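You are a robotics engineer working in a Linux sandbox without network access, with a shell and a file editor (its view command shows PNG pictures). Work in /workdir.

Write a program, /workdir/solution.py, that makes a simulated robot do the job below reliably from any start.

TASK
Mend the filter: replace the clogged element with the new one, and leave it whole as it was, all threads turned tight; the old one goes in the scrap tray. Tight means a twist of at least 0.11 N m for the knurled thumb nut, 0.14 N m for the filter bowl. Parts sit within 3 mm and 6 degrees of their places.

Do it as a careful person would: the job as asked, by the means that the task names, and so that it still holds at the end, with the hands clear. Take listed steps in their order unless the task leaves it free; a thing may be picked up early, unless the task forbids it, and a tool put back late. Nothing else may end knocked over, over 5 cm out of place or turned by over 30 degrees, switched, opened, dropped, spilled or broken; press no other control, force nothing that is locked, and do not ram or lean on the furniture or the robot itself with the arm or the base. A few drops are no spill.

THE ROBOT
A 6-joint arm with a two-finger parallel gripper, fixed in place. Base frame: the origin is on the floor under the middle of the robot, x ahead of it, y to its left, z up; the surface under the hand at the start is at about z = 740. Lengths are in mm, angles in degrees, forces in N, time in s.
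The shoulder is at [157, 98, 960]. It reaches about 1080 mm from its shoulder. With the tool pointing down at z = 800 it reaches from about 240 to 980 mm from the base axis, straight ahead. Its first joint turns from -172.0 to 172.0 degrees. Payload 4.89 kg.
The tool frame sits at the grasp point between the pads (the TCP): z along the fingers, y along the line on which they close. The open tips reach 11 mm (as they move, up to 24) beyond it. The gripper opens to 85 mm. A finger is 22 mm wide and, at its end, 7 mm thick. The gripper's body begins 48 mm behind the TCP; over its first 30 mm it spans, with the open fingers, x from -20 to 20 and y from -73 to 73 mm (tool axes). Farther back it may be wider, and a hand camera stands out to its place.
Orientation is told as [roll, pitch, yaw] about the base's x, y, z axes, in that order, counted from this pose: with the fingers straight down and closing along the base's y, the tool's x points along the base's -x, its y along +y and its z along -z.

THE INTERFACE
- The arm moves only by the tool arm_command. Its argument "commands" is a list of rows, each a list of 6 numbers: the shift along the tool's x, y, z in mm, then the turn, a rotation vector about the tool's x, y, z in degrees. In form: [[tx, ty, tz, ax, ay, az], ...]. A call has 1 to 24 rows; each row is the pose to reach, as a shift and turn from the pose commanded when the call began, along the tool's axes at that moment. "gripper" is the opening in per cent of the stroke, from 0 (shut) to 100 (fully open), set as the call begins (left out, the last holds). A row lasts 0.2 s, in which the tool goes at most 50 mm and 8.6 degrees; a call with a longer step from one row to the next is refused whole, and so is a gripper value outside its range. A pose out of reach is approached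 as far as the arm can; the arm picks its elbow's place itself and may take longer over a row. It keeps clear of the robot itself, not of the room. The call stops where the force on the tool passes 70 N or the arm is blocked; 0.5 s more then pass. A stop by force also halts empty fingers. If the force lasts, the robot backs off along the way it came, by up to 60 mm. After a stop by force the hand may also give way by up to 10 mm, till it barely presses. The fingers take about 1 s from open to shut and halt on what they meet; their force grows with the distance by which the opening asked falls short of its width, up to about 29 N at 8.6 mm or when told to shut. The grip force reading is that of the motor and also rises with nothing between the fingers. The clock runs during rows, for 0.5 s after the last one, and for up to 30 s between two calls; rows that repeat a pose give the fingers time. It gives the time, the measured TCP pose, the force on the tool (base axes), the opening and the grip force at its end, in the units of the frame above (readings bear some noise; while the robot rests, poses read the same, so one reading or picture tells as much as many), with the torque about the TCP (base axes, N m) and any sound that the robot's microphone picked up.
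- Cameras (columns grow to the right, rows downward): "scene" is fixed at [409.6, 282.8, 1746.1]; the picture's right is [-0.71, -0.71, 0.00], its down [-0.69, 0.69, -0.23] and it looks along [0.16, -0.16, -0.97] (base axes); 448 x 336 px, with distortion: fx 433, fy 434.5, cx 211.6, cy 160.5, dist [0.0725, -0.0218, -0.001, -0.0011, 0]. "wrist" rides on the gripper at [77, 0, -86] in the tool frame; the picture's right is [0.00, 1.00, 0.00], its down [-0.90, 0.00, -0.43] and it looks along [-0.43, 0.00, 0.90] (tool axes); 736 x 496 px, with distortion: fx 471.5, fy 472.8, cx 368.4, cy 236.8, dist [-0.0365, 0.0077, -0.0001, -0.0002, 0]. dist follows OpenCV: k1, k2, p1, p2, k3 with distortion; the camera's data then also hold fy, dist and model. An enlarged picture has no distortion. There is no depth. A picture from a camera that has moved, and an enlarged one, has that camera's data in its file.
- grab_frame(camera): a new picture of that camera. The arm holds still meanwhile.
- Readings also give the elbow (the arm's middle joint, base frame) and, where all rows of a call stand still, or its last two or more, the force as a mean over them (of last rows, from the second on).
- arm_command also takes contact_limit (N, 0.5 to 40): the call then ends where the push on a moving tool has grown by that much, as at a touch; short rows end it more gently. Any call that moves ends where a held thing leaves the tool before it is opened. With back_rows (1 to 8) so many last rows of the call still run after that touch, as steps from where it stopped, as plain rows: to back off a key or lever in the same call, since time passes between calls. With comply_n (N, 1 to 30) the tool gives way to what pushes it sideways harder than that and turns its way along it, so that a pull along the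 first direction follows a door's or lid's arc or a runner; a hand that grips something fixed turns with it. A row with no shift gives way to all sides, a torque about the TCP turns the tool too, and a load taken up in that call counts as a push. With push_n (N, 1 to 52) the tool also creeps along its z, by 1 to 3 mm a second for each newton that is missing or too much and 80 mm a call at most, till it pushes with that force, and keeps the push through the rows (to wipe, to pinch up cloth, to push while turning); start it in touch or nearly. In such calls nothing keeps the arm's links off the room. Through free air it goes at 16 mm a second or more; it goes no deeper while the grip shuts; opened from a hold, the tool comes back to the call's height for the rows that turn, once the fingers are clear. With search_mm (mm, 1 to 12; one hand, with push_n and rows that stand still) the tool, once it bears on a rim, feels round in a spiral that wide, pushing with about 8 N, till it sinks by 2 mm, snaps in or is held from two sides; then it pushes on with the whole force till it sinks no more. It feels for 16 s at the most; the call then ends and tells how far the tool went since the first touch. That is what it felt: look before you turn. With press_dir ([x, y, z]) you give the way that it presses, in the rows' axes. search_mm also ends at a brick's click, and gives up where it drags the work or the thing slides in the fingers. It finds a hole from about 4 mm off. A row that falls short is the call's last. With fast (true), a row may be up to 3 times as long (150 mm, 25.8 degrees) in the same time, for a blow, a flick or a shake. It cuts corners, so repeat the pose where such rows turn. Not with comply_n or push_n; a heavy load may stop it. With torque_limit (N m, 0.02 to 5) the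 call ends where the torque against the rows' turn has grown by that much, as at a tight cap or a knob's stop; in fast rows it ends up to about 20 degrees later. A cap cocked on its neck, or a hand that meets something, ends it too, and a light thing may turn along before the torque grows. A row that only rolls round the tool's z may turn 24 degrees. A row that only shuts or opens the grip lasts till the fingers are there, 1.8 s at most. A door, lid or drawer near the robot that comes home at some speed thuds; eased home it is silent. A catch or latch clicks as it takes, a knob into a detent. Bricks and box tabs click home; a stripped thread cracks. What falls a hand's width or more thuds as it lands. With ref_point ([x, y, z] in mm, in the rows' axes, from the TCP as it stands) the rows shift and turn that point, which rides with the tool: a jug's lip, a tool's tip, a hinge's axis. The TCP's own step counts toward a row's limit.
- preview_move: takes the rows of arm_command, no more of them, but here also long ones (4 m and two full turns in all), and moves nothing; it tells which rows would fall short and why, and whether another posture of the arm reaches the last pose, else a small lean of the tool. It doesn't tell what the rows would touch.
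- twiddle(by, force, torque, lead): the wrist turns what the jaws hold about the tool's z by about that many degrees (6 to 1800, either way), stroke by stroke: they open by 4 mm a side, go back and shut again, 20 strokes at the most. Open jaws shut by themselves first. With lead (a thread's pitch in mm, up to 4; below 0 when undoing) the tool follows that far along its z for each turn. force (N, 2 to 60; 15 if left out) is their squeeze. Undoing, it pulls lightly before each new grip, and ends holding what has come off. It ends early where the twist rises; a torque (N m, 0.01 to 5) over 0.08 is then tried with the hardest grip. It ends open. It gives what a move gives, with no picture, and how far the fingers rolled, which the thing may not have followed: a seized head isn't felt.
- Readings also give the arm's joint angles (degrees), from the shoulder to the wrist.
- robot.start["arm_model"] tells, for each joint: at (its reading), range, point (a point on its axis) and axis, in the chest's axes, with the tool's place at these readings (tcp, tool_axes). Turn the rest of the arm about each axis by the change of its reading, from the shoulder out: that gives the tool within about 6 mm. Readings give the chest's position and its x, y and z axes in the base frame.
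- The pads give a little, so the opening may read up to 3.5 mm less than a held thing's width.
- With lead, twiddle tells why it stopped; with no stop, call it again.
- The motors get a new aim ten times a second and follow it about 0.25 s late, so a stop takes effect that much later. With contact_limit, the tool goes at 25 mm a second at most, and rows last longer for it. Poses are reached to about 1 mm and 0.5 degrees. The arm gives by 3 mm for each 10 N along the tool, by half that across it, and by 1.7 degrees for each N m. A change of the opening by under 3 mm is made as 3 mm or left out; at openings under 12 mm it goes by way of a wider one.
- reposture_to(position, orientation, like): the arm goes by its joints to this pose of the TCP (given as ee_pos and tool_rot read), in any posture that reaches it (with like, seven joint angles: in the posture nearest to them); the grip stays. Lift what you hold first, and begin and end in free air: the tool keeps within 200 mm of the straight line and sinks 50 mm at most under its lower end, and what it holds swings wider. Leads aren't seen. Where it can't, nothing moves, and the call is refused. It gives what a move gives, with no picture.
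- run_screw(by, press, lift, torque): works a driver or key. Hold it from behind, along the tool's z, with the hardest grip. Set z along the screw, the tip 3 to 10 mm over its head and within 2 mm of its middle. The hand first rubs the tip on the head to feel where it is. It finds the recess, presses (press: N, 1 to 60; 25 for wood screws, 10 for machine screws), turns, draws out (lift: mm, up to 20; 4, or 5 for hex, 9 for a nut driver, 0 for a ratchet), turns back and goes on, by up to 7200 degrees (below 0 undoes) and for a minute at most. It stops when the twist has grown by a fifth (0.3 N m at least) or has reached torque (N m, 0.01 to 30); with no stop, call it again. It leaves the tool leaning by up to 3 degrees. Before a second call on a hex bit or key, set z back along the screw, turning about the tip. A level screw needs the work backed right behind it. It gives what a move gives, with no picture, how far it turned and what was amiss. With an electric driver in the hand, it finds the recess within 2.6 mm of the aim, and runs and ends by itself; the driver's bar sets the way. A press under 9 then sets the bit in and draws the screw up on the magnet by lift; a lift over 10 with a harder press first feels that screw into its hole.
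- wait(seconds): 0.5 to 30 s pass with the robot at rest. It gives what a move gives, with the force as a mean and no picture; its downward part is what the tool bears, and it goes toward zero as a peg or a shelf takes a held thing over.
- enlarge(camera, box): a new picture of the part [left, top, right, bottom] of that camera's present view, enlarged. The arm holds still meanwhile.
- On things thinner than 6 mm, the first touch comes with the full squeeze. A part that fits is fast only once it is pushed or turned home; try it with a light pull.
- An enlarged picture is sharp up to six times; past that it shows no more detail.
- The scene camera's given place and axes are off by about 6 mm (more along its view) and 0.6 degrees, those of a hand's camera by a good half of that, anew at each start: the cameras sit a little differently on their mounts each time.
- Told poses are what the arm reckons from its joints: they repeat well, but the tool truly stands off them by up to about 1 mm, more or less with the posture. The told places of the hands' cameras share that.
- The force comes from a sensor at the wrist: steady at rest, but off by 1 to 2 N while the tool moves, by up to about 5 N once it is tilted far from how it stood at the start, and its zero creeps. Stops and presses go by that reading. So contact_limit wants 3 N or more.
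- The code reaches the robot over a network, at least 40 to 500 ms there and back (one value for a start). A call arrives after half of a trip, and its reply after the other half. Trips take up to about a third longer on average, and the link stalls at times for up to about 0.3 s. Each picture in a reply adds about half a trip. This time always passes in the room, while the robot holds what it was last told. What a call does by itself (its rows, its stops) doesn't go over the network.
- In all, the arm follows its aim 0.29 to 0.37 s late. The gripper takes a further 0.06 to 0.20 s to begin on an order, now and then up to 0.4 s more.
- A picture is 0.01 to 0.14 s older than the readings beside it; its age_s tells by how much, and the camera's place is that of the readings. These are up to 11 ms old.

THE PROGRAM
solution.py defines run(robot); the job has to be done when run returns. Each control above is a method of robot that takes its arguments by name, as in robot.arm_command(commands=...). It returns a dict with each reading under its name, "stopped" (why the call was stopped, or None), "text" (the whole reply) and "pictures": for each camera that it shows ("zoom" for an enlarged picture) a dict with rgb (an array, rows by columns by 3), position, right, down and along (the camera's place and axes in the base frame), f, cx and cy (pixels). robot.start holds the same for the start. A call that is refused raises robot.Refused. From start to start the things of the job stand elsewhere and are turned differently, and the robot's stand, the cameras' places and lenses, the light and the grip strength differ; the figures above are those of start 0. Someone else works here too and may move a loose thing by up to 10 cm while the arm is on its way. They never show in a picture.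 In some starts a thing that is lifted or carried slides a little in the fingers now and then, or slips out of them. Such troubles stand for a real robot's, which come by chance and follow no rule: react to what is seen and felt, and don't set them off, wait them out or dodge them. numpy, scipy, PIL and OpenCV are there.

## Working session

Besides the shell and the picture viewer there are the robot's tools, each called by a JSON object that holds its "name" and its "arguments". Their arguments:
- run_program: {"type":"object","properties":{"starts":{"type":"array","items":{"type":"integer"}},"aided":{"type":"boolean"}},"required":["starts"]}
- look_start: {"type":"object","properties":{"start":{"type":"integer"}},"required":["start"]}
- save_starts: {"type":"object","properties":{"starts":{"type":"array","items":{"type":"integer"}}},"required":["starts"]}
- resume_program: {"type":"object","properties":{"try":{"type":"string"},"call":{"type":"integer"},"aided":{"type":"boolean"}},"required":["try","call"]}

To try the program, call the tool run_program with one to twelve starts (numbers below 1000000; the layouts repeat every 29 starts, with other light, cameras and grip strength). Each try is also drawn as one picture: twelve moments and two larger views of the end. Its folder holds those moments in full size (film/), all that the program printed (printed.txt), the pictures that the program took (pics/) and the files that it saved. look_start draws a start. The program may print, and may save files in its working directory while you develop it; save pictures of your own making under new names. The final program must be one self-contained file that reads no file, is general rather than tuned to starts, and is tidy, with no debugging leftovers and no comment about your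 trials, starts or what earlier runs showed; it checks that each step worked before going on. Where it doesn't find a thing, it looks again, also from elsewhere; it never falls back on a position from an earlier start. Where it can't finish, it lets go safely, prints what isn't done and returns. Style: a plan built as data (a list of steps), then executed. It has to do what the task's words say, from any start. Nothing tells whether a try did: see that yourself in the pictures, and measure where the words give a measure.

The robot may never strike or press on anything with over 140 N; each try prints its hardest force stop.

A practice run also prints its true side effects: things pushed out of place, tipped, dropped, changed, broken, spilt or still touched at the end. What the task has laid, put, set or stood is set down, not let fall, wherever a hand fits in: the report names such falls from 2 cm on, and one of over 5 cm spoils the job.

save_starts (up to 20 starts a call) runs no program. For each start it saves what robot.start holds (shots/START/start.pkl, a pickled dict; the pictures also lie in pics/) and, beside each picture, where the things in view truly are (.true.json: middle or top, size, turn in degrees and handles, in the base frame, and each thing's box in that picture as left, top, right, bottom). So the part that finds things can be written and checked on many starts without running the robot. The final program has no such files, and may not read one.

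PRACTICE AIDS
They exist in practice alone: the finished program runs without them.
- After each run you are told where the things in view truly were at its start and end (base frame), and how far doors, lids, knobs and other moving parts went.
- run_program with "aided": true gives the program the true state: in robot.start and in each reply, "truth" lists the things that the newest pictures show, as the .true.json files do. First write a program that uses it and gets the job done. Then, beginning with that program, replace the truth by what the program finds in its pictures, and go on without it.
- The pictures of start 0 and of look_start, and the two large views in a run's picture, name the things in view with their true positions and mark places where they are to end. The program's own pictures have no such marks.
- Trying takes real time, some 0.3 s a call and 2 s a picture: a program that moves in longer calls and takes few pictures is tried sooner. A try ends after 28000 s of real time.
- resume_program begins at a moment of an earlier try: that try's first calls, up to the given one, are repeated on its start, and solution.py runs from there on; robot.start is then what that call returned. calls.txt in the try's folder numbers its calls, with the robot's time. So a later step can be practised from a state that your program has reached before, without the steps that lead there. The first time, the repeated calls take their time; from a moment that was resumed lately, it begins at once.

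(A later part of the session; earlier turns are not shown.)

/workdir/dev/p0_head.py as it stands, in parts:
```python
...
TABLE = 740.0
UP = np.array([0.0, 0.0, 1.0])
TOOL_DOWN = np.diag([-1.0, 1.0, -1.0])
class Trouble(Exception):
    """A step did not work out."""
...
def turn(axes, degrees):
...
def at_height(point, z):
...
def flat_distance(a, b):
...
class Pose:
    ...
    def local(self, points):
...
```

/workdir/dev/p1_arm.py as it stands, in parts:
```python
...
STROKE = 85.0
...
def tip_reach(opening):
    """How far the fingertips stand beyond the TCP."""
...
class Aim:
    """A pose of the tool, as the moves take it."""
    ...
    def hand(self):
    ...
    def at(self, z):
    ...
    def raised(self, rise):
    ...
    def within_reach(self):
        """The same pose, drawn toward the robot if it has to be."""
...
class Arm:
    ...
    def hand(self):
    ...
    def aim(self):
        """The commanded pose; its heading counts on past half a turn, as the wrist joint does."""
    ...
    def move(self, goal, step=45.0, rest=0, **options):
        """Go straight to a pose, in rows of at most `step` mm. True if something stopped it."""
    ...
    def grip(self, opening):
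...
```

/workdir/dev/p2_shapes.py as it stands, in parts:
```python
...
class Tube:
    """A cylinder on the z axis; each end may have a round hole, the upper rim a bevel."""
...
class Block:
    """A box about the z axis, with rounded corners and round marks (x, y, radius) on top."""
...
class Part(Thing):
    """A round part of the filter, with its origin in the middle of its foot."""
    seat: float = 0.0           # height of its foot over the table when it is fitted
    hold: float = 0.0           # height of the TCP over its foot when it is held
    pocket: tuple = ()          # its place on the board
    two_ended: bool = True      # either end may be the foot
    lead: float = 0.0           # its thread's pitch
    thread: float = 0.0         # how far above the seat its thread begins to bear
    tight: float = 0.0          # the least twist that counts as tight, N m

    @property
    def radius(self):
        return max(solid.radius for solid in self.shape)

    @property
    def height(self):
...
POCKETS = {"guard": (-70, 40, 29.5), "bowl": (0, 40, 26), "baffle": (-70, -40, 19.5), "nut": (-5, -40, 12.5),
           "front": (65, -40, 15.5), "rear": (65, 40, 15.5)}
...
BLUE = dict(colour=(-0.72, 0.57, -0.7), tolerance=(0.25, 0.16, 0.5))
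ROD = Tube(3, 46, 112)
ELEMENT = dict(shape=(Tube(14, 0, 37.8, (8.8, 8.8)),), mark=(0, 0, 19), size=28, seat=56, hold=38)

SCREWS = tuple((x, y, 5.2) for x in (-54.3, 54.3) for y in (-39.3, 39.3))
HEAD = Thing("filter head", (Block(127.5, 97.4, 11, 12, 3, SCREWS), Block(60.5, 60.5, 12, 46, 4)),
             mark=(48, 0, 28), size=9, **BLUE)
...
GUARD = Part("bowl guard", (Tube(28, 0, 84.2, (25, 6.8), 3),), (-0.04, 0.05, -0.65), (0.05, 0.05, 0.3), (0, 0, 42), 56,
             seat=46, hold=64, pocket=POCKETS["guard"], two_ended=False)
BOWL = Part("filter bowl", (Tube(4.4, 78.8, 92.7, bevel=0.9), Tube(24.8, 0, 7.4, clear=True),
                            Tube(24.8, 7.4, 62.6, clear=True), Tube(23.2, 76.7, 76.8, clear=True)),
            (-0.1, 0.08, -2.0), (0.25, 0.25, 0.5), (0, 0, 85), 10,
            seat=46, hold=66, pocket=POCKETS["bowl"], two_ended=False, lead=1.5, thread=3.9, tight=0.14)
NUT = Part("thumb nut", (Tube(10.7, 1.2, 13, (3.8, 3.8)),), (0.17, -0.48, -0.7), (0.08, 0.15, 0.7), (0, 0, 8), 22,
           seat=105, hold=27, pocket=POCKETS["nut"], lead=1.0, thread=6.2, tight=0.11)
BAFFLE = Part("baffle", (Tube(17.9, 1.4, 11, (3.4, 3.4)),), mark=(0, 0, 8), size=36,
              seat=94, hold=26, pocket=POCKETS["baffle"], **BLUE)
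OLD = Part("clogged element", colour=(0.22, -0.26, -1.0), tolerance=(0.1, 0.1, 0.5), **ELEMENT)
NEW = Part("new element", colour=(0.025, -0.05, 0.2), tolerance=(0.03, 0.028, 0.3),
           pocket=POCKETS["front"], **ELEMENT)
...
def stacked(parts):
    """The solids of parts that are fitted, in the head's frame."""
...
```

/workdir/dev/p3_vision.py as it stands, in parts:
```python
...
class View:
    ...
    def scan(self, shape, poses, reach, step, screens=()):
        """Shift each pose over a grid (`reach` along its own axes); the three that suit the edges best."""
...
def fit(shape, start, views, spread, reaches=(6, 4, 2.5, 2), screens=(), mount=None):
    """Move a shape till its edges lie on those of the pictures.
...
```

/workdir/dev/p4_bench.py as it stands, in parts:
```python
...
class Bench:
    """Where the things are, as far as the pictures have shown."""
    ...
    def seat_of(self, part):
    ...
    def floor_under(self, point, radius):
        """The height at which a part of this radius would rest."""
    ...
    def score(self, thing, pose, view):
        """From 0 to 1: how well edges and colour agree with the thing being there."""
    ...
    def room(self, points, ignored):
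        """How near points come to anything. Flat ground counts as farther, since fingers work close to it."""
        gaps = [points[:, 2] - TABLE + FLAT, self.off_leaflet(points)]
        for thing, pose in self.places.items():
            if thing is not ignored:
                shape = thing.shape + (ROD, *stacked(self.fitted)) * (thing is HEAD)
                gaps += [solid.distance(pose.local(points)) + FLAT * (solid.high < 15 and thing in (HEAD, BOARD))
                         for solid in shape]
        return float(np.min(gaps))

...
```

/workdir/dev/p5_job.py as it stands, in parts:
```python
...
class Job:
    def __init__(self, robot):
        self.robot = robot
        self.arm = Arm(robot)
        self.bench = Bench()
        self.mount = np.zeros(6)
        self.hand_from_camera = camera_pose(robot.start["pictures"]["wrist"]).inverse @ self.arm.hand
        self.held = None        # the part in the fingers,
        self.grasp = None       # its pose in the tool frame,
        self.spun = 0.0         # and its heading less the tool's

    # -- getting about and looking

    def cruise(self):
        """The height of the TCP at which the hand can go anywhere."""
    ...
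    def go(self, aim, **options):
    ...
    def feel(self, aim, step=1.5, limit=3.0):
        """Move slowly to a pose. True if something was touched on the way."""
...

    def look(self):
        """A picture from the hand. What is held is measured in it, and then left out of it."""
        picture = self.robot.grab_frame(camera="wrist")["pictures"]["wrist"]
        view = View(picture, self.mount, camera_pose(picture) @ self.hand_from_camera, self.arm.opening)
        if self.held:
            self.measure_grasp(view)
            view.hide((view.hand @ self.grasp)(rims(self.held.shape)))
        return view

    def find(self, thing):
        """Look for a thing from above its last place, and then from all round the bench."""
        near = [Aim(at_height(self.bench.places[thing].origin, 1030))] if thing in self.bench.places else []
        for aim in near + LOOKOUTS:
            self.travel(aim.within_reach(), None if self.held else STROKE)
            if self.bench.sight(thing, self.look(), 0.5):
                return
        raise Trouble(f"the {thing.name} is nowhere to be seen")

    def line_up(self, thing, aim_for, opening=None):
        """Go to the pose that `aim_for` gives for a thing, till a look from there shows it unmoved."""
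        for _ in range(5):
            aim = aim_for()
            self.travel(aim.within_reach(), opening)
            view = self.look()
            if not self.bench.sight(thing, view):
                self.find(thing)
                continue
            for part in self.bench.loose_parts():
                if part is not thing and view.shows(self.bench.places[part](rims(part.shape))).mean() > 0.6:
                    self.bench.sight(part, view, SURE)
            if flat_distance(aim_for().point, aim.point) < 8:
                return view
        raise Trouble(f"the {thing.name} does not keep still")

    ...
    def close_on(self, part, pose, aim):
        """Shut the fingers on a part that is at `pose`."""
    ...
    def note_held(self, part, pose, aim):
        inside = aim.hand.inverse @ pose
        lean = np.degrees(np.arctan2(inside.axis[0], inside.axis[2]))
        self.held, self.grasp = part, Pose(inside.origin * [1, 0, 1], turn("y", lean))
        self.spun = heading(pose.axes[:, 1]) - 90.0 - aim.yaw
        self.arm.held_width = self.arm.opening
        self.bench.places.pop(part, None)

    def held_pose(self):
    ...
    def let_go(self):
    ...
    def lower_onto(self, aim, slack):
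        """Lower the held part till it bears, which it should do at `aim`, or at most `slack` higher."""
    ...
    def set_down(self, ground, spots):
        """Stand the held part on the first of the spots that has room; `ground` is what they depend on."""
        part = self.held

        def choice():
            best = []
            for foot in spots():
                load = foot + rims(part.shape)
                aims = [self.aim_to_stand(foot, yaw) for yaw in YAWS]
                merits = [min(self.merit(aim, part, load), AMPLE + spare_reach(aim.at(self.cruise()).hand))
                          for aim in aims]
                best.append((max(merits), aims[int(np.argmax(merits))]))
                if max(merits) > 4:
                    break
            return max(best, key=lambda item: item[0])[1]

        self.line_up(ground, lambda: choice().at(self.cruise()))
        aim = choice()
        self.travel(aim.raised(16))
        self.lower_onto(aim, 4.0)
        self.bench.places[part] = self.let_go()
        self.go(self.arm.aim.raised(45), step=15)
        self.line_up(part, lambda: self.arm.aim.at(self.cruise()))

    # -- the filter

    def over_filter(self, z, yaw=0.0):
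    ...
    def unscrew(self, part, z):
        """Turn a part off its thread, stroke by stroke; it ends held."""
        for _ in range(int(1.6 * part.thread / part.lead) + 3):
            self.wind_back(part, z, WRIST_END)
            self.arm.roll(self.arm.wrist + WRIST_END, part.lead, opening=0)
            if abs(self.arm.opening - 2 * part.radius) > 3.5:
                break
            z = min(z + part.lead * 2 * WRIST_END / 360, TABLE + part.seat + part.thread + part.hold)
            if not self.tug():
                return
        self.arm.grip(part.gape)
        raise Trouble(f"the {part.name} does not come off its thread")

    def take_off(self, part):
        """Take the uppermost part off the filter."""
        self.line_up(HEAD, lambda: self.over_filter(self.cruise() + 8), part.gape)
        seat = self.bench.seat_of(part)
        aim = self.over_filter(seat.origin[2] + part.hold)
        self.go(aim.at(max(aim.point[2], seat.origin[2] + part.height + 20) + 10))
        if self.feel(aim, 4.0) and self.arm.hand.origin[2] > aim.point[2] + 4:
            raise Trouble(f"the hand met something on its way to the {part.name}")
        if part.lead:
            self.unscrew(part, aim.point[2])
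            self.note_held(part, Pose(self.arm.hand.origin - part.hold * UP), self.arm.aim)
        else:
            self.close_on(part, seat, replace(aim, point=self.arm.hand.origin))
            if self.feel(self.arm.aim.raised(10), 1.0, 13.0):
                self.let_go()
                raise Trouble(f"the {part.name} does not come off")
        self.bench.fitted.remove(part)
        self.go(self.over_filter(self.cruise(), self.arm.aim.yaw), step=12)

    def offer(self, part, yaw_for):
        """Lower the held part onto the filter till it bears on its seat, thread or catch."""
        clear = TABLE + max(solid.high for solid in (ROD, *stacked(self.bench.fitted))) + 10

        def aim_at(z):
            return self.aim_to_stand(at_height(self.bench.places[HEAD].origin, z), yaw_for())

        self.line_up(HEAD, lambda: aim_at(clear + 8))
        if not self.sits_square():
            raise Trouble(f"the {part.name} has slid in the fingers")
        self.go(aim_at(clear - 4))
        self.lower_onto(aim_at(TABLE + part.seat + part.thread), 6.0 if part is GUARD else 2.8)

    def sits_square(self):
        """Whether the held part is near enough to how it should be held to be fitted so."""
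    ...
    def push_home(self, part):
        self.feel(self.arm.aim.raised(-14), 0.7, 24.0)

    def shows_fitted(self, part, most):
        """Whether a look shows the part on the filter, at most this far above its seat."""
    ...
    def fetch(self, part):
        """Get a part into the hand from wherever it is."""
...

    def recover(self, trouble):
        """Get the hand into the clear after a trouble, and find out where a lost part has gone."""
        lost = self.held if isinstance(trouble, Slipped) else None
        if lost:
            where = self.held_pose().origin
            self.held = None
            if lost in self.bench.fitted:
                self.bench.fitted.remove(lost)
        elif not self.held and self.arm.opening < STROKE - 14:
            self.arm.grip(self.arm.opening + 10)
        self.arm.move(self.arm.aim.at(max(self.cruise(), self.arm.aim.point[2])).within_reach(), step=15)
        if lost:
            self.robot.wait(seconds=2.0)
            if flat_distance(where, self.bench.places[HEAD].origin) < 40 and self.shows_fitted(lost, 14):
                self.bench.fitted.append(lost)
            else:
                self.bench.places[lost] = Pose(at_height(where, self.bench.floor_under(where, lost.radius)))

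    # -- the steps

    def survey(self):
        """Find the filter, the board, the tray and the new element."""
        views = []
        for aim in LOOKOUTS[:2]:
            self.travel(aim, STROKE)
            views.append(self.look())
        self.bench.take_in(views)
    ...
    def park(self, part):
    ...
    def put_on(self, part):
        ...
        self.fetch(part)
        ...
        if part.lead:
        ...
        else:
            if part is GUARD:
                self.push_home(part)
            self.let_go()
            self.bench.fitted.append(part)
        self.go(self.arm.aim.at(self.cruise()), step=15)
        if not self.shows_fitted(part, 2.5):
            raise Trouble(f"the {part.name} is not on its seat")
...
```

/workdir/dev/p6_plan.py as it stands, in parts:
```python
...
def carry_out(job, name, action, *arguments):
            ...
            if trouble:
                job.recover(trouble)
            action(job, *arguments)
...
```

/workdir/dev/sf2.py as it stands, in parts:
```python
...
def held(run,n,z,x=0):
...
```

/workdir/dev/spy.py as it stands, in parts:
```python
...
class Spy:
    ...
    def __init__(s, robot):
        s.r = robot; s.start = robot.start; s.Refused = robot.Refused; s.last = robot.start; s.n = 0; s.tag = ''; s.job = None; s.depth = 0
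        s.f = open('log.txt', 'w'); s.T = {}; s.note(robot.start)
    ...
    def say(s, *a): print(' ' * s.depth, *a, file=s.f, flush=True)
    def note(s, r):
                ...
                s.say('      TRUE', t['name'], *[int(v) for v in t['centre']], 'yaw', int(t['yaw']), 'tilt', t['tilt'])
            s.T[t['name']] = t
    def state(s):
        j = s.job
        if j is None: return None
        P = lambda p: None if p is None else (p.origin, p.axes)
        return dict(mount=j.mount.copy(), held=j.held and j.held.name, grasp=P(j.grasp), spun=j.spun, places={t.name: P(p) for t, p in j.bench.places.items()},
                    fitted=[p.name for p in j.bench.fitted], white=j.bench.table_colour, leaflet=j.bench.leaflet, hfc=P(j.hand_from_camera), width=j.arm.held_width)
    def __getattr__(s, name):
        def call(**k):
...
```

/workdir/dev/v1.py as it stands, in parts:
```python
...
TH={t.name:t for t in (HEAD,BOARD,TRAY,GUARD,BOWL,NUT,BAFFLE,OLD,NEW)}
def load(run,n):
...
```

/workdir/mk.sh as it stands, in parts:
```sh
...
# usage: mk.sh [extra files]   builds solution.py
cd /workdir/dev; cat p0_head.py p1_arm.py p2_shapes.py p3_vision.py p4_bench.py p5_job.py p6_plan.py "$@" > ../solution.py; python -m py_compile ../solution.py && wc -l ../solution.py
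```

```bash
cd /workdir/dev; python - <<'E'
s=open('p5_job.py').read()
def rep(a,b,n=1):
    global s
    assert s.count(a)==n,(s.count(a),a)
    s=s.replace(a,b)
s=s.replace('part.thread','part.catch')
rep('''        self.spun = 0.0         # and its heading less the tool's
''','''        self.spun = 0.0         # and its heading less the tool's
        self.doubted = False    # whether it has failed to go on as it is held
''')
rep('''        self.arm.held_width = self.arm.opening
''','''        self.doubted = False
        self.arm.held_width = self.arm.opening
''')
rep('''    def look(self):
''','''    def rise(self):
        """Go straight up to cruising height, slowly while the hand or its load may still touch something."""
        if self.arm.aim.point[2] < self.cruise() - 1:
            if self.held and self.feel(self.arm.aim.raised(20), 1.5, 13.0):
                raise Trouble(f"the {self.held.name} is stuck")
            self.arm.move(self.arm.aim.at(max(self.cruise(), self.arm.aim.point[2])).within_reach(), step=10)

    def look(self):
''')
rep('''            self.close_on(part, seat, replace(aim, point=self.arm.hand.origin))
            if self.feel(self.arm.aim.raised(10), 1.0, 13.0):
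                self.let_go()
                raise Trouble(f"the {part.name} does not come off")
        self.bench.fitted.remove(part)
        self.go(self.over_filter(self.cruise(), self.arm.aim.yaw), step=12)
''','''            self.close_on(part, seat, replace(aim, point=self.arm.hand.origin))
        self.bench.fitted.remove(part)
        self.rise()
''')
rep('''                raise Trouble(f"the {self.held.name} is stuck")''','''                self.let_go()
                raise Trouble("the part in the hand is held fast")''')
rep('''        self.lower_onto(aim_at(TABLE + part.seat + part.catch), 6.0 if part is GUARD else 2.8)
''','''        self.doubted = True
        self.lower_onto(aim_at(TABLE + part.seat + part.catch), 2.8)
''')
rep('''        self.lower_onto(aim, 4.0)
''','''        self.lower_onto(aim, 4.0 + max(0.0, tip_reach(self.arm.opening) - self.grasp.origin[2]))
''')
rep('''        self.go(self.arm.aim.raised(45), step=15)
        self.line_up(part''','''        self.rise()
        self.line_up(part''')
rep('''        self.feel(self.arm.aim.raised(-14), 0.7, 24.0)
''','''        """Press a part into its catch with the fingertips, which stand on its top."""
        top = self.over_filter(TABLE + part.seat + part.height + tip_reach(part.radius), self.arm.aim.yaw)
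        self.go(top.raised(14), step=12)
        self.arm.grip(part.radius)
        self.feel(top.raised(-4), 1.0)
        before = self.arm.hand.origin[2]
        self.feel(top.raised(-14), 0.8, 29.0)
        home = "snap" in self.arm.reading["text"] or self.arm.hand.origin[2] < before - 0.8
        self.arm.move(self.arm.aim.raised(14), step=3)
        if not home:
            raise Trouble(f"the {part.name} does not snap into place")
''')
rep(s[s.index('    def recover(self'):s.index('    # -- the steps')],'''    def recover(self, trouble, part=None):
        """Get the hand into the clear after a trouble, and find out where the step's part now is."""
        if isinstance(trouble, Slipped) and self.held:
            where, part, self.held = self.held_pose().origin, self.held, None
            self.bench.places[part] = Pose(at_height(where, self.bench.floor_under(where, part.radius)))
            self.robot.wait(seconds=2.0)
        elif not self.held:
            self.arm.grip(min(self.arm.opening + 10, STROKE))
        self.rise()
        if part is None or self.held:
            return
        if part in self.bench.fitted:
            self.bench.fitted.remove(part)
        last = self.bench.places.pop(part, None)
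        by_filter = last is None or flat_distance(last.origin, self.bench.places[HEAD].origin) < 60
        if by_filter and self.shows_fitted(part, 14):
            self.bench.fitted.append(part)
        else:
            self.find(part, last or self.bench.places[HEAD])

''')
rep('''    def find(self, thing):
        """Look for a thing from above its last place, and then from all round the bench."""
        near = [Aim(at_height(self.bench.places[thing].origin, 1030))] if thing in self.bench.places else []
''','''    def find(self, thing, last=None):
        """Look for a thing from above its last place, and then from all round the bench."""
        near = [Aim(at_height(last.origin, z), yaw) for z, yaw in ((950, 0), (1040, 70), (1040, -70))] if last else []
''')
rep('''                self.find(thing)
                continue''','''                self.find(thing, self.bench.places[thing])
                continue''')
rep('''        if not self.sits_square():
            self.park(part)
            self.fetch(part)
''','''        if self.doubted or not self.sits_square():
            self.park(part)
            self.fetch(part)
''')
rep('''            if part is GUARD:
                self.push_home(part)
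            self.let_go()
            self.bench.fitted.append(part)
        self.go(self.arm.aim.at(self.cruise()), step=15)
''','''            self.let_go()
            self.bench.fitted.append(part)
            if part.catch:
                self.push_home(part)
        self.rise()
''')
open('p5_job.py','w').write(s)
s=open('p2_shapes.py').read()
rep("    thread: float = 0.0         # how far above the seat its thread begins to bear","    catch: float = 0.0          # how far above the seat its thread or snap begins to bear")
s=s.replace("thread=","catch=")
rep('pocket=POCKETS["guard"], two_ended=False)','pocket=POCKETS["guard"], two_ended=False, catch=1.5)')
rep('pocket=POCKETS["nut"]','pocket=POCKETS["rear"]')
rep("ROD = Tube(3, 46, 112)\n","ROD = Tube(3, 46, 112)\nPORTS = Block(106, 18, 19, 37)\n")
open('p2_shapes.py','w').write(s)
s=open('p4_bench.py').read()
rep("(ROD, *stacked(self.fitted)) * (thing is HEAD)","(ROD, PORTS, *stacked(self.fitted)) * (thing is HEAD)")
open('p4_bench.py','w').write(s)
s=open('p6_plan.py').read()
rep("job.recover(trouble)","job.recover(trouble, *arguments)")
open('p6_plan.py','w').write(s)
s=open('spy.py').read()
rep('''            s.T[t['name']] = t
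''','''            s.T[t['name']] = t
            j = s.job
            if j is not None and j.held is not None and t['name'].split()[-1] in j.held.name + ' disc' * (j.held is BAFFLE) and (j.held not in (OLD, NEW) or t['name'] == j.held.name) and 'ee_pos' in r:
                h = Pose(np.array(r['ee_pos']), turn('xyz', r['tool_rot']) @ TOOL_DOWN); o = h.local(t['centre'])
                if s.inhand is None or s.inhand[0] is not j.held or np.abs(o - s.inhand[1]).max() > 2.2:
                    s.say('      SLID' if s.inhand and s.inhand[0] is j.held else '      HOLD', t['name'], np.round(o, 1), 'tilt', t['tilt']); s.inhand = (j.held, o)
            elif j is not None and j.held is None: s.inhand = None
''')
rep("s.job = None; s.depth = 0","s.job = None; s.depth = 0; s.inhand = None")
open('spy.py','w').write(s)
E
cat > t8.py <<'E'
from v1 import *
import os
def fitted_score(b,part,v,most=14):
    seat=b.seat_of(part)
    starts = v.scan(part.shape, [seat @ Pose(most / 2 * UP)], (0, 0, most / 2 + 1), 1.0)
    poses = [fit(part.shape, start, [v], (0.4, 0.4, 3, 0.3, 0.3, 0)) for start in starts]
    return max([(round(b.score(part,p,v),2), round(p.origin[2]-seat.origin[2],1)) for p in poses],default=(0,0))
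def bench_of(v):
    st=v.d['state']; b=Bench(); b.table_colour=st['white']; b.leaflet=st['leaflet']; b.places={TH[n]:Pose(*p) for n,p in st['places'].items()}; b.fitted=[TH[n] for n in st['fitted']]; return b
if __name__=='__main__':
  for run in sys.argv[1:]:
    for f in sorted(glob.glob(f'../runs/{run}/snap*line_up*')):
        n=int(os.path.basename(f)[5:8]); v=load(run,n); st=v.d['state']
        if st['held'] or flat_distance(v.hand.origin,st['places']['filter head'][0])>5 or v.hand.origin[2]>960: continue
        b=bench_of(v)
        print(run,n,(st['fitted'] or ['bare'])[-1].ljust(16),*[f"{p.name.split()[0][:5]}/{p.name.split()[-1][:4]} %.2f %4.1f |"%fitted_score(b,p,v) for p in (GUARD,BOWL,NUT,BAFFLE,OLD,NEW)])
E
python t8.py 016_start0 017_start0; /workdir/mk.sh spy.py
```

```text
016_start0 35 bowl guard       bowl/guar 0.76 -0.1 | filte/bowl 0.28  0.5 | thumb/nut 0.00  6.4 | baffl/baff 0.00  6.1 | clogg/elem 0.00  7.6 | new/elem 0.00  7.6 |
016_start0 52 filter bowl      bowl/guar 0.17  9.2 | filte/bowl 0.58 -0.4 | thumb/nut 0.00  5.6 | baffl/baff 0.00 -1.0 | clogg/elem 0.00  0.2 | new/elem 0.01  0.2 |
016_start0 80 thumb nut        bowl/guar 0.02 10.1 | filte/bowl 0.00 14.3 | thumb/nut 0.81 -0.4 | baffl/baff 0.72 -0.7 | clogg/elem 0.40  1.0 | new/elem 0.00  1.0 |
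016_start0 123 baffle           bowl/guar 0.00 14.2 | filte/bowl 0.00 16.1 | thumb/nut 0.00 -0.5 | baffl/baff 0.84 -0.9 | clogg/elem 0.33 -0.4 | new/elem 0.00 -0.4 |
016_start0 140 clogged element  bowl/guar 0.00  9.6 | filte/bowl 0.00 15.4 | thumb/nut 0.00 -1.7 | baffl/baff 0.00  9.1 | clogg/elem 0.86 -0.7 | new/elem 0.00 -0.7 |
016_start0 173 new element      bowl/guar 0.08  5.6 | filte/bowl 0.00  7.1 | thumb/nut 0.00 -3.3 | baffl/baff 0.00 10.0 | clogg/elem 0.00  0.6 | new/elem 0.83  0.6 |
016_start0 192 baffle           bowl/guar 0.01  9.1 | filte/bowl 0.00 16.1 | thumb/nut 0.00 -1.5 | baffl/baff 0.85 -1.7 | clogg/elem 0.00 -4.1 | new/elem 0.08 -4.1 |
016_start0 246 thumb nut        bowl/guar 0.03  8.9 | filte/bowl 0.00 14.4 | thumb/nut 0.81  0.3 | baffl/baff 0.73 -0.6 | clogg/elem 0.02  8.5 | new/elem 0.00  8.5 |
017_start0 300 filter bowl      bowl/guar 0.05 10.6 | filte/bowl 0.57  0.2 | thumb/nut 0.00  6.5 | baffl/baff 0.00 -0.8 | clogg/elem 0.00  6.4 | new/elem 0.00  6.4 |
1356 ../solution.py
```

{"name": "run_program", "arguments": {"starts": [13,15,3], "aided": true}}

```text
start 13: the program ran to its end; ended at 1301 s after 663 calls; force stops 0; side effects: none; picture: runs/020_start13/film.png
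truly, at the start (base frame, mm): filter head middle [760.0, 70.0, 796.0], turned -156.0 degrees; new element middle [769.0, 242.0, 754.0], turned 59.0 degrees; filter bowl middle [760.0, 70.0, 833.0], turned -156.0 degrees; bowl guard middle [760.0, 70.0, 828.0], turned -156.0 degrees; clogged element middle [760.0, 70.0, 815.0], turned -156.0 degrees; scrap tray top [667.0, -82.0, 744.0], turned -101.0 degrees; scrap tray middle [667.0, -82.0, 752.0], turned -101.0 degrees
truly, at the end (base frame, mm): filter head middle [760.0, 70.0, 796.0], turned -156.0 degrees; new element middle [759.0, 70.0, 815.0], turned 142.0 degrees; baffle disc middle [760.0, 70.0, 839.0], turned -76.0 degrees; knurled thumb nut middle [760.0, 70.0, 851.0], turned -83.0 degrees; filter bowl middle [760.0, 70.0, 833.0], turned 90.0 degrees; bowl guard middle [779.0, 411.0, 794.0], turned -13.0 degrees; clogged element middle [668.0, -82.0, 763.0], turned -160.0 degrees; scrap tray top [667.0, -82.0, 744.0], turned -101.0 degrees; scrap tray middle [667.0, -82.0, 752.0], turned -101.0 degrees
stand the new element ready: the service board does not keep still
stand the new element ready: the service board does not keep still
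stand the new element ready: the service board does not keep still
stand the new element ready: it slipped out of the fingers
fit the baffle: the baffle meets something above its place
push the guard home: it slipped out of the fingers
push the guard home: the bowl guard is no longer where it was
push the guard home: the service board does not keep still
push the guard home: it slipped out of the fingers
push the guard home: the service board does not keep still
push the guard home: the service board does not keep still
push the guard home: the service board does not keep still
let go safely: the service board does not keep still
Not done: push the guard home; take the hand away

start 15: the program ran to its end; ended at 705 s after 329 calls; force stops 0; side effects: none; picture: runs/020_start15/film.png
truly, at the start (base frame, mm): filter head middle [698.0, 205.0, 796.0], turned -145.0 degrees; new element middle [737.0, 415.0, 759.0], turned 25.0 degrees; filter bowl middle [698.0, 205.0, 833.0], turned -145.0 degrees; bowl guard middle [698.0, 205.0, 828.0], turned -145.0 degrees; clogged element middle [698.0, 205.0, 815.0], turned -145.0 degrees; scrap tray top [640.0, 45.0, 744.0], turned -90.0 degrees; scrap tray middle [640.0, 45.0, 752.0], turned -90.0 degrees
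truly, at the end (base frame, mm): filter head middle [698.0, 206.0, 796.0], turned -145.0 degrees; new element middle [697.0, 206.0, 815.0], turned 25.0 degrees; knurled thumb nut middle [698.0, 206.0, 851.0], turned -70.0 degrees; filter bowl middle [698.0, 206.0, 833.0], turned 101.0 degrees; bowl guard middle [698.0, 206.0, 828.0], turned -144.0 degrees; clogged element middle [639.0, 45.0, 763.0], turned -145.0 degrees; scrap tray top [640.0, 45.0, 744.0], turned -90.0 degrees; scrap tray middle [640.0, 45.0, 752.0], turned -90.0 degrees
push the guard home: the bowl guard meets something above its place
The filter is mended.

start 3: the program ran to its end; ended at 470 s after 266 calls; force stops 0; side effects: none; picture: runs/020_start3/film.png
truly, at the start (base frame, mm): filter head middle [880.0, 155.0, 796.0], turned -72.0 degrees; new element middle [869.0, 302.0, 754.0], turned 17.0 degrees; filter bowl middle [880.0, 155.0, 833.0], turned -72.0 degrees; bowl guard middle [880.0, 155.0, 828.0], turned -72.0 degrees; scrap tray top [744.0, -21.0, 744.0], turned -91.0 degrees; scrap tray middle [744.0, -21.0, 752.0], turned -91.0 degrees
truly, at the end (base frame, mm): filter head middle [880.0, 155.0, 796.0], turned -72.0 degrees; new element middle [730.0, 384.0, 771.0], turned -3.0 degrees; baffle disc middle [729.0, 519.0, 757.0], turned -140.0 degrees; knurled thumb nut middle [809.0, 384.0, 758.0], turned 162.0 degrees; filter bowl middle [729.0, 383.0, 801.0], turned -52.0 degrees; bowl guard middle [729.0, 453.0, 796.0], turned -71.0 degrees; clogged element middle [741.0, -21.0, 763.0], turned -71.0 degrees; scrap tray top [744.0, -21.0, 744.0], turned -91.0 degrees; scrap tray middle [744.0, -21.0, 752.0], turned -91.0 degrees
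fit the new element: the new element does not keep still
fit the new element: the new element is no longer where it was
fit the new element: the new element is no longer where it was
fit the new element: the new element is no longer where it was
fit the new element: the new element is no longer where it was
fit the new element: the new element is no longer where it was
fit the new element: the new element does not keep still
Not done: fit the new element; fit the baffle; screw the thumb nut tight; screw the bowl tight; push the guard home; take the hand away
```

```bash
cd /workdir; cat > lg.sh <<'E'
#!/bin/bash
# lg.sh RUN FROM TO [grep -v pattern]: log between call numbers
awk -v a=$2 -v b=$3 '{ if ($1 ~ /^[0-9]+$/) n=$1; if (n>=a && n<=b) print }' /workdir/runs/$1/log.txt | sed 's/^ *//' | cut -c1-140 | grep -v "${4:-zzzz}"
E
chmod +x lg.sh; grep -h "=====\|SLID\|  ! " runs/020_start3/log.txt | cut -c1-110 | uniq; ./lg.sh 020_start3 14 40
```

```text
 ===== look over the bench at call 0 cpu 0 mount [0. 0. 0. 0. 0. 0.]
 ===== measure the filter at call 5 cpu 2 mount [0. 0. 0. 0. 0. 0.]
 ===== stand the new element ready at call 14 cpu 3 mount [-3.08 -0.6   3.81 -0.28  0.05 -0.05]
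 ===== pull off the guard at call 33 cpu 4 mount [-3.08 -0.6   3.81 -0.28  0.05 -0.05]
        SLID bowl guard [-0.2  0.2 21.8] tilt 0
        SLID filter bowl [ -0.7   0.2 123.9] tilt 0
        SLID bowl guard [-0.7  0.4 22.9] tilt 0
        SLID filter bowl [-150.1 -299.7  123.1] tilt 0
        SLID bowl guard [-0.1  0.5 22.6] tilt 0
        SLID filter bowl [-151.2 -297.2    2.3] tilt 0
        SLID bowl guard [-0.2 -0.1 22.7] tilt 0
        SLID filter bowl [-150.8 -298.    -6.9] tilt 0
        SLID bowl guard [ 0.2  0.1 21.8] tilt 0
        SLID filter bowl [-151.4 -298.1  -15.1] tilt 0
        SLID bowl guard [-0.4 -0.1 22.2] tilt 0
        SLID filter bowl [-151.4 -298.1  -15.1] tilt 0
        SLID bowl guard [-0.4 -0.1 22.2] tilt 0
 ===== unscrew the bowl at call 50 cpu 5 mount [-3.08 -0.6   3.81 -0.28  0.05 -0.05]
 ===== unscrew the thumb nut at call 82 cpu 6 mount [-3.08 -0.6   3.81 -0.28  0.05 -0.05]
 ===== lift off the baffle at call 134 cpu 6 mount [-3.08 -0.6   3.81 -0.28  0.05 -0.05]
        SLID baffle disc [-0.2  0.3 17.9] tilt 0
 ===== put the clogged element in the scrap tray at call 151 cpu 8 mount [-3.08 -0.6   3.81 -0.28  0.05 -0.05]
 ===== fit the new element at call 168 cpu 9 mount [-3.08 -0.6   3.81 -0.28  0.05 -0.05]
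  ! pick_up Trouble('the new element does not keep still')
  ! pick_up Trouble('the new element is no longer where it was')
  ! pick_up Trouble('the new element does not keep still')
 ===== let go safely at call 264 cpu 20 mount [-3.08 -0.6   3.81 -0.28  0.05 -0.05]
14 PIC measure_filter-_measure_filter
===== stand the new element ready at call 14 cpu 3 mount [-3.08 -0.6   3.81 -0.28  0.05 -0.05]
> pick_up new element
15 t28 865.4 306.5 917.1 r -0.1 0.1 -0.1 F -0.8 -0.1 0.0 T 0.0 w 85.1
TRUE baffle disc 880 155 839 yaw -72 tilt 0
16 PIC make_ready-new_line_up
< sight new element True [863.0 319.4 753.9 tilt 90 yaw -73] 0.89
< best_grasp <864.9 313.1 767.6 y-73 p-40.0> 9.27
17 t31 864.9 312.6 917.3 r 0.1 -39.9 -73.4 F -0.6 -2.1 1.8 T 0.2 w 52.4
18 t33 865.0 312.8 807.9 r -0.1 -40.0 -73.3 F -0.7 -1.6 2.0 T 0.21 w 52.4
19 PIC make_ready-new_pick_up
< sight new element True [863.3 319.0 753.9 tilt 90 yaw -73] 0.83
20 t34 864.9 312.7 800.1 r -0.1 -39.9 -73.2 F -0.5 -2.2 2.7 T 0.23 w 42.4
21 t37 865.3 313.1 766.9 r -0.1 -39.9 -73.2 F -0.4 -2.1 1.8 T 0.21 w 42.4
22 t38 865.3 313.1 767.2 r 0.4 -40.2 -73.6 F -1.1 -2.4 2.0 T 0.35 w 27.9
23 t40 864.8 313.2 787.4 r 0.4 -40.2 -73.6 F -1.1 -1.7 1.5 T 0.25 w 27.9
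TRUE new element 869 301 774 yaw 17 tilt 90
HOLD new element [-1.2  0.5 18.6] tilt 90
> set_down service board .
24 t41 865.3 313.4 929.9 r -0.4 -40.0 -73.0 F -0.3 -2.1 1.4 T 0.19 w 27.9
TRUE new element 869 302 917 yaw 17 tilt 90
25 t45 739.5 377.2 931.0 r 0.0 47.3 -30.8 F 1.9 1.2 -1.4 T 0.01 w 27.9
TRUE new element 728 384 918 yaw -4 tilt 177
26 PIC make_ready-new_line_up
< measure_grasp new element -14.12 0.09 28.96 lean 49.25 match 0.92
< sight service board True [769.2 449.8 740.0 tilt 0 yaw -89] 0.66
27 t47 743.2 375.5 797.3 r 0.2 48.4 -30.3 F 0.7 1.7 -1.2 T -0.01 w 27.9
TRUE new element 732 382 785 yaw -4 tilt 178
28 t49 742.2 376.9 788.1 r 0.0 48.9 -30.0 F 1.7 1.5 -2.4 T 0.02 w 27.9
TRUE new element 731 384 776 yaw -4 tilt 179
29 t52 742.4 376.9 784.4 r 0.0 48.8 -30.0 F 0.8 1.5 -1.2 T 0.02 w 27.9 stopped in row 7: touch
TRUE new element 731 383 772 yaw -4 tilt 179
30 t53 742.4 376.8 784.4 r 0.0 48.8 -30.0 F 1.2 1.7 -1.5 T 0.03 w 41.6
TRUE new element 730 384 771 yaw -3 tilt 180
31 t57 741.1 375.8 907.1 r 0.2 48.5 -30.1 F 0.9 2.1 -2.1 T 0.02 w 41.6 out of reach, approached as far as the arm can: row 14 (row 14: joint
32 t58 739.6 375.2 916.6 r 0.3 48.5 -30.0 F 1.5 1.8 -2.1 T 0.03 w 41.6
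33 PIC make_ready-new_line_up
< sight new element True [730.9 383.3 754.7 tilt 0 yaw -30] 0.99
===== pull off the guard at call 33 cpu 4 mount [-3.08 -0.6   3.81 -0.28  0.05 -0.05]
> take_off bowl guard
34 t59 739.5 375.2 916.6 r 0.3 48.5 -30.1 F 1.2 1.7 -2.1 T 0.01 w 41.6 out of reach, approached as far as the arm can: row 1 (row 1: joint 3
35 t62 878.9 154.8 925.3 r 0.1 0.1 0.0 F 0.2 0.3 0.5 T 0.01 w 70.9
36 PIC park-guard_line_up
< sight filter head True [879.9 154.8 740.0 tilt 0 yaw 109] 0.90
37 t63 879.3 154.6 900.8 r 0.0 0.1 0.0 F -0.3 0.1 1.0 T -0.01 w 70.9
38 t66 879.5 154.5 850.0 r 0.0 0.0 0.0 F -0.1 0.6 1.1 T 0.02 w 70.9
39 t69 879.5 154.6 850.3 r 0.1 0.0 0.0 F 0.0 0.6 2.2 T 0.02 w 56.4
40 t72 879.8 154.8 869.8 r 0.1 0.0 0.0 F 0.5 -0.3 -0.5 T 0.0 w 56.4 heard: pop
HOLD filter bowl [-0.2  0.1 36.8] tilt 0
TRUE bowl guard 880 155 848 yaw -72 tilt 0
SLID bowl guard [-0.2  0.2 21.8] tilt 0
```

View /workdir/runs/020_start3/film.png

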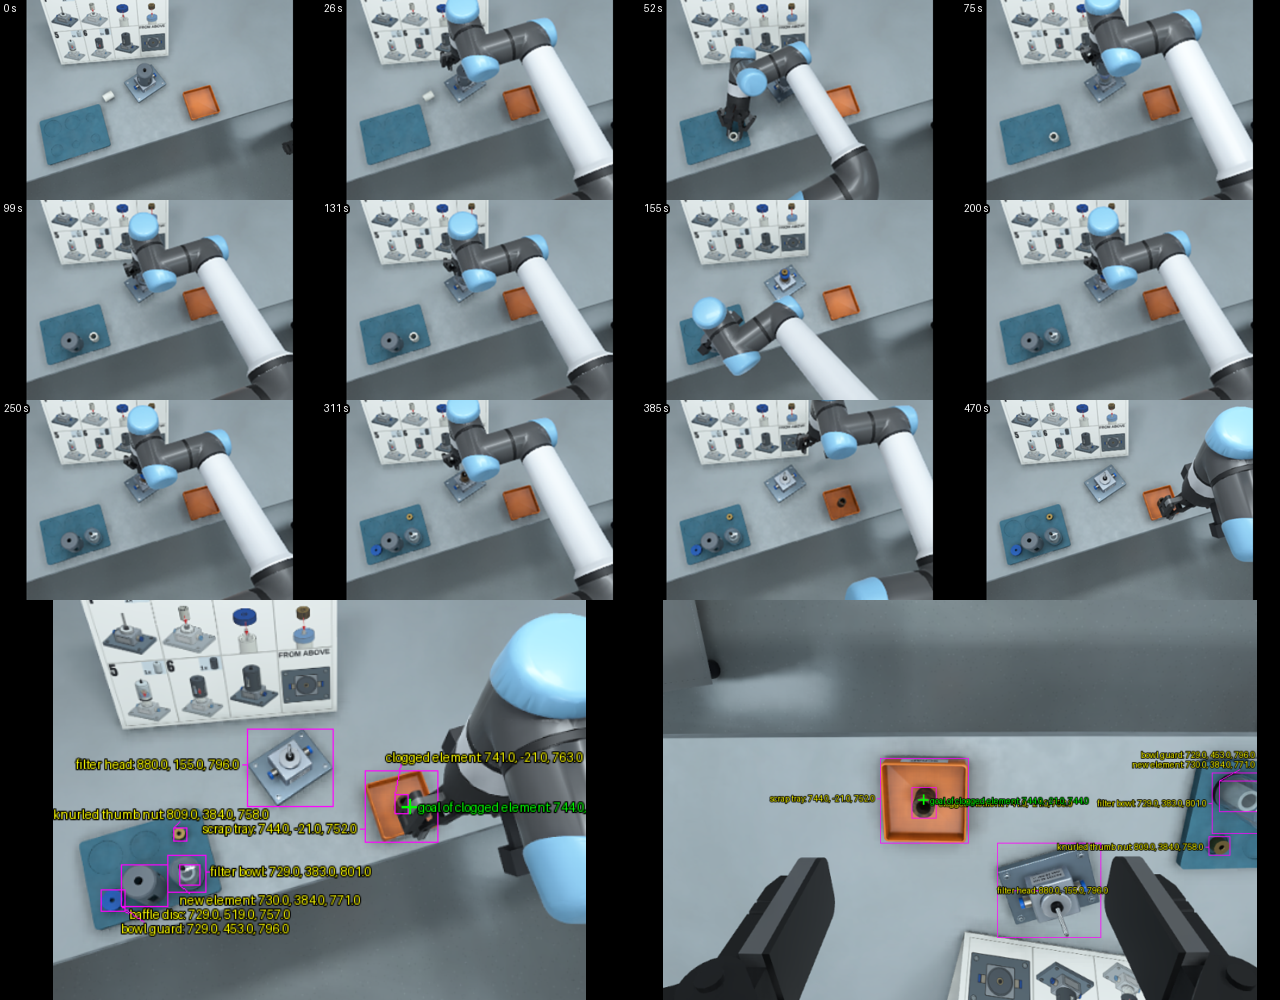

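```bash
cd /workdir; sed -i 's/t\[.name.\].split()\[-1\] in j.held.name + . disc. \* (j.held is BAFFLE) and (j.held not in (OLD, NEW) or t\[.name.\] == j.held.name)/j.held.name in t["name"]/' dev/spy.py; grep -n "j.held.name in" dev/spy.py | cut -c1-100; grep "TRUE new element" runs/020_start13/log.txt | awk '{print $NF}' | uniq -c | tr '\n' ';'; ls runs/020_start13 | grep "new" | tr '\n' ' '; ls runs/020_start15 | grep new| tr '\n' ' '; python - <<'E'
import json,glob
for s in (3,0):
    f=glob.glob(f'/workdir/shots/{s}/**/*scene*.true.json',recursive=True)[0]
    d=json.load(open(f)); 
    for t in (d if isinstance(d,list) else d.get('things',d)):
        if 'new' in str(t): print(t)
E
```

```text
21:            if j is not None and j.held is not None and j.held.name in t["name"] and 'ee_pos' in 
      3 90;      2 180;      2 130;      3 179;      1 127;      2 178;      1 127;      3 167;      1 127;      2 167;      2 127;      2 167;      1 127;      2 168;      1 127;      2 168;      1 127;      3 167;      1 127;      2 167;      1 127;      2 168;      1 127;      2 164;      1 124;      2 164;      1 124;      2 179;      1 124;      2 179;      1 124;      2 179;      1 124;      2 179;      1 124;      2 179;      1 124;      3 180;      1 124;      1 180;      1 172;      3 180;      1 179;      3 180;      1 179;      2 180;snap_016_make_ready-new_line_up.pkl snap_019_make_ready-new_pick_up.pkl snap_026_make_ready-new_line_up.pkl snap_029_make_ready-new_find.pkl snap_031_make_ready-new_line_up.pkl snap_034_make_ready-new_find.pkl snap_036_make_ready-new_line_up.pkl snap_039_make_ready-new_find.pkl snap_041_make_ready-new_line_up.pkl snap_044_make_ready-new_find.pkl snap_046_make_ready-new_line_up.pkl snap_049_make_ready-new_find.pkl snap_051_make_ready-new_line_up.pkl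 snap_054_make_ready-new_find.pkl snap_056_make_ready-new_line_up.pkl snap_059_make_ready-new_find.pkl snap_061_make_ready-new_line_up.pkl snap_064_make_ready-new_find.pkl snap_066_make_ready-new_line_up.pkl snap_069_make_ready-new_find.pkl snap_071_make_ready-new_line_up.pkl snap_074_make_ready-new_find.pkl snap_076_make_ready-new_line_up.pkl snap_079_make_ready-new_find.pkl snap_081_make_ready-new_line_up.pkl snap_084_make_ready-new_find.pkl snap_086_make_ready-new_line_up.pkl snap_089_make_ready-new_find.pkl snap_091_make_ready-new_line_up.pkl snap_094_make_ready-new_find.pkl snap_096_make_ready-new_line_up.pkl snap_099_make_ready-new_find.pkl snap_101_make_ready-new_line_up.pkl snap_104_make_ready-new_find.pkl snap_106_make_ready-new_line_up.pkl snap_109_make_ready-new_find.pkl snap_111_make_ready-new_line_up.pkl snap_114_make_ready-new_find.pkl snap_116_make_ready-new_line_up.pkl snap_119_make_ready-new_find.pkl snap_121_make_ready-new_line_up.pkl snap_126_make_ready-new_find.pkl snap_260_put_on-new_line_up.pkl snap_263_put_on-new_pick_up.pkl snap_271_put_on-new_line_up.pkl snap_278_put_on-new_line_up.pkl snap_150_put_on-new_line_up.pkl snap_152_put_on-new_line_up.pkl snap_154_put_on-new_pick_up.pkl snap_162_put_on-new_line_up.pkl snap_169_put_on-new_line_up.pkl {'name': 'new element', 'centre': [869.0, 302.0, 754.0], 'size': [28.0, 28.0, 38.0], 'yaw': 17.0, 'tilt': 90, 'foot_top_z': [735.0, 773.0], 'box': [127, 152, 148, 172]}
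{'name': 'new element', 'centre': [534.0, 428.0, 773.0], 'size': [28.0, 28.0, 38.0], 'yaw': -107.0, 'tilt': 0, 'foot_top_z': [754.0, 792.0], 'box': [112, 267, 128, 281]}
```

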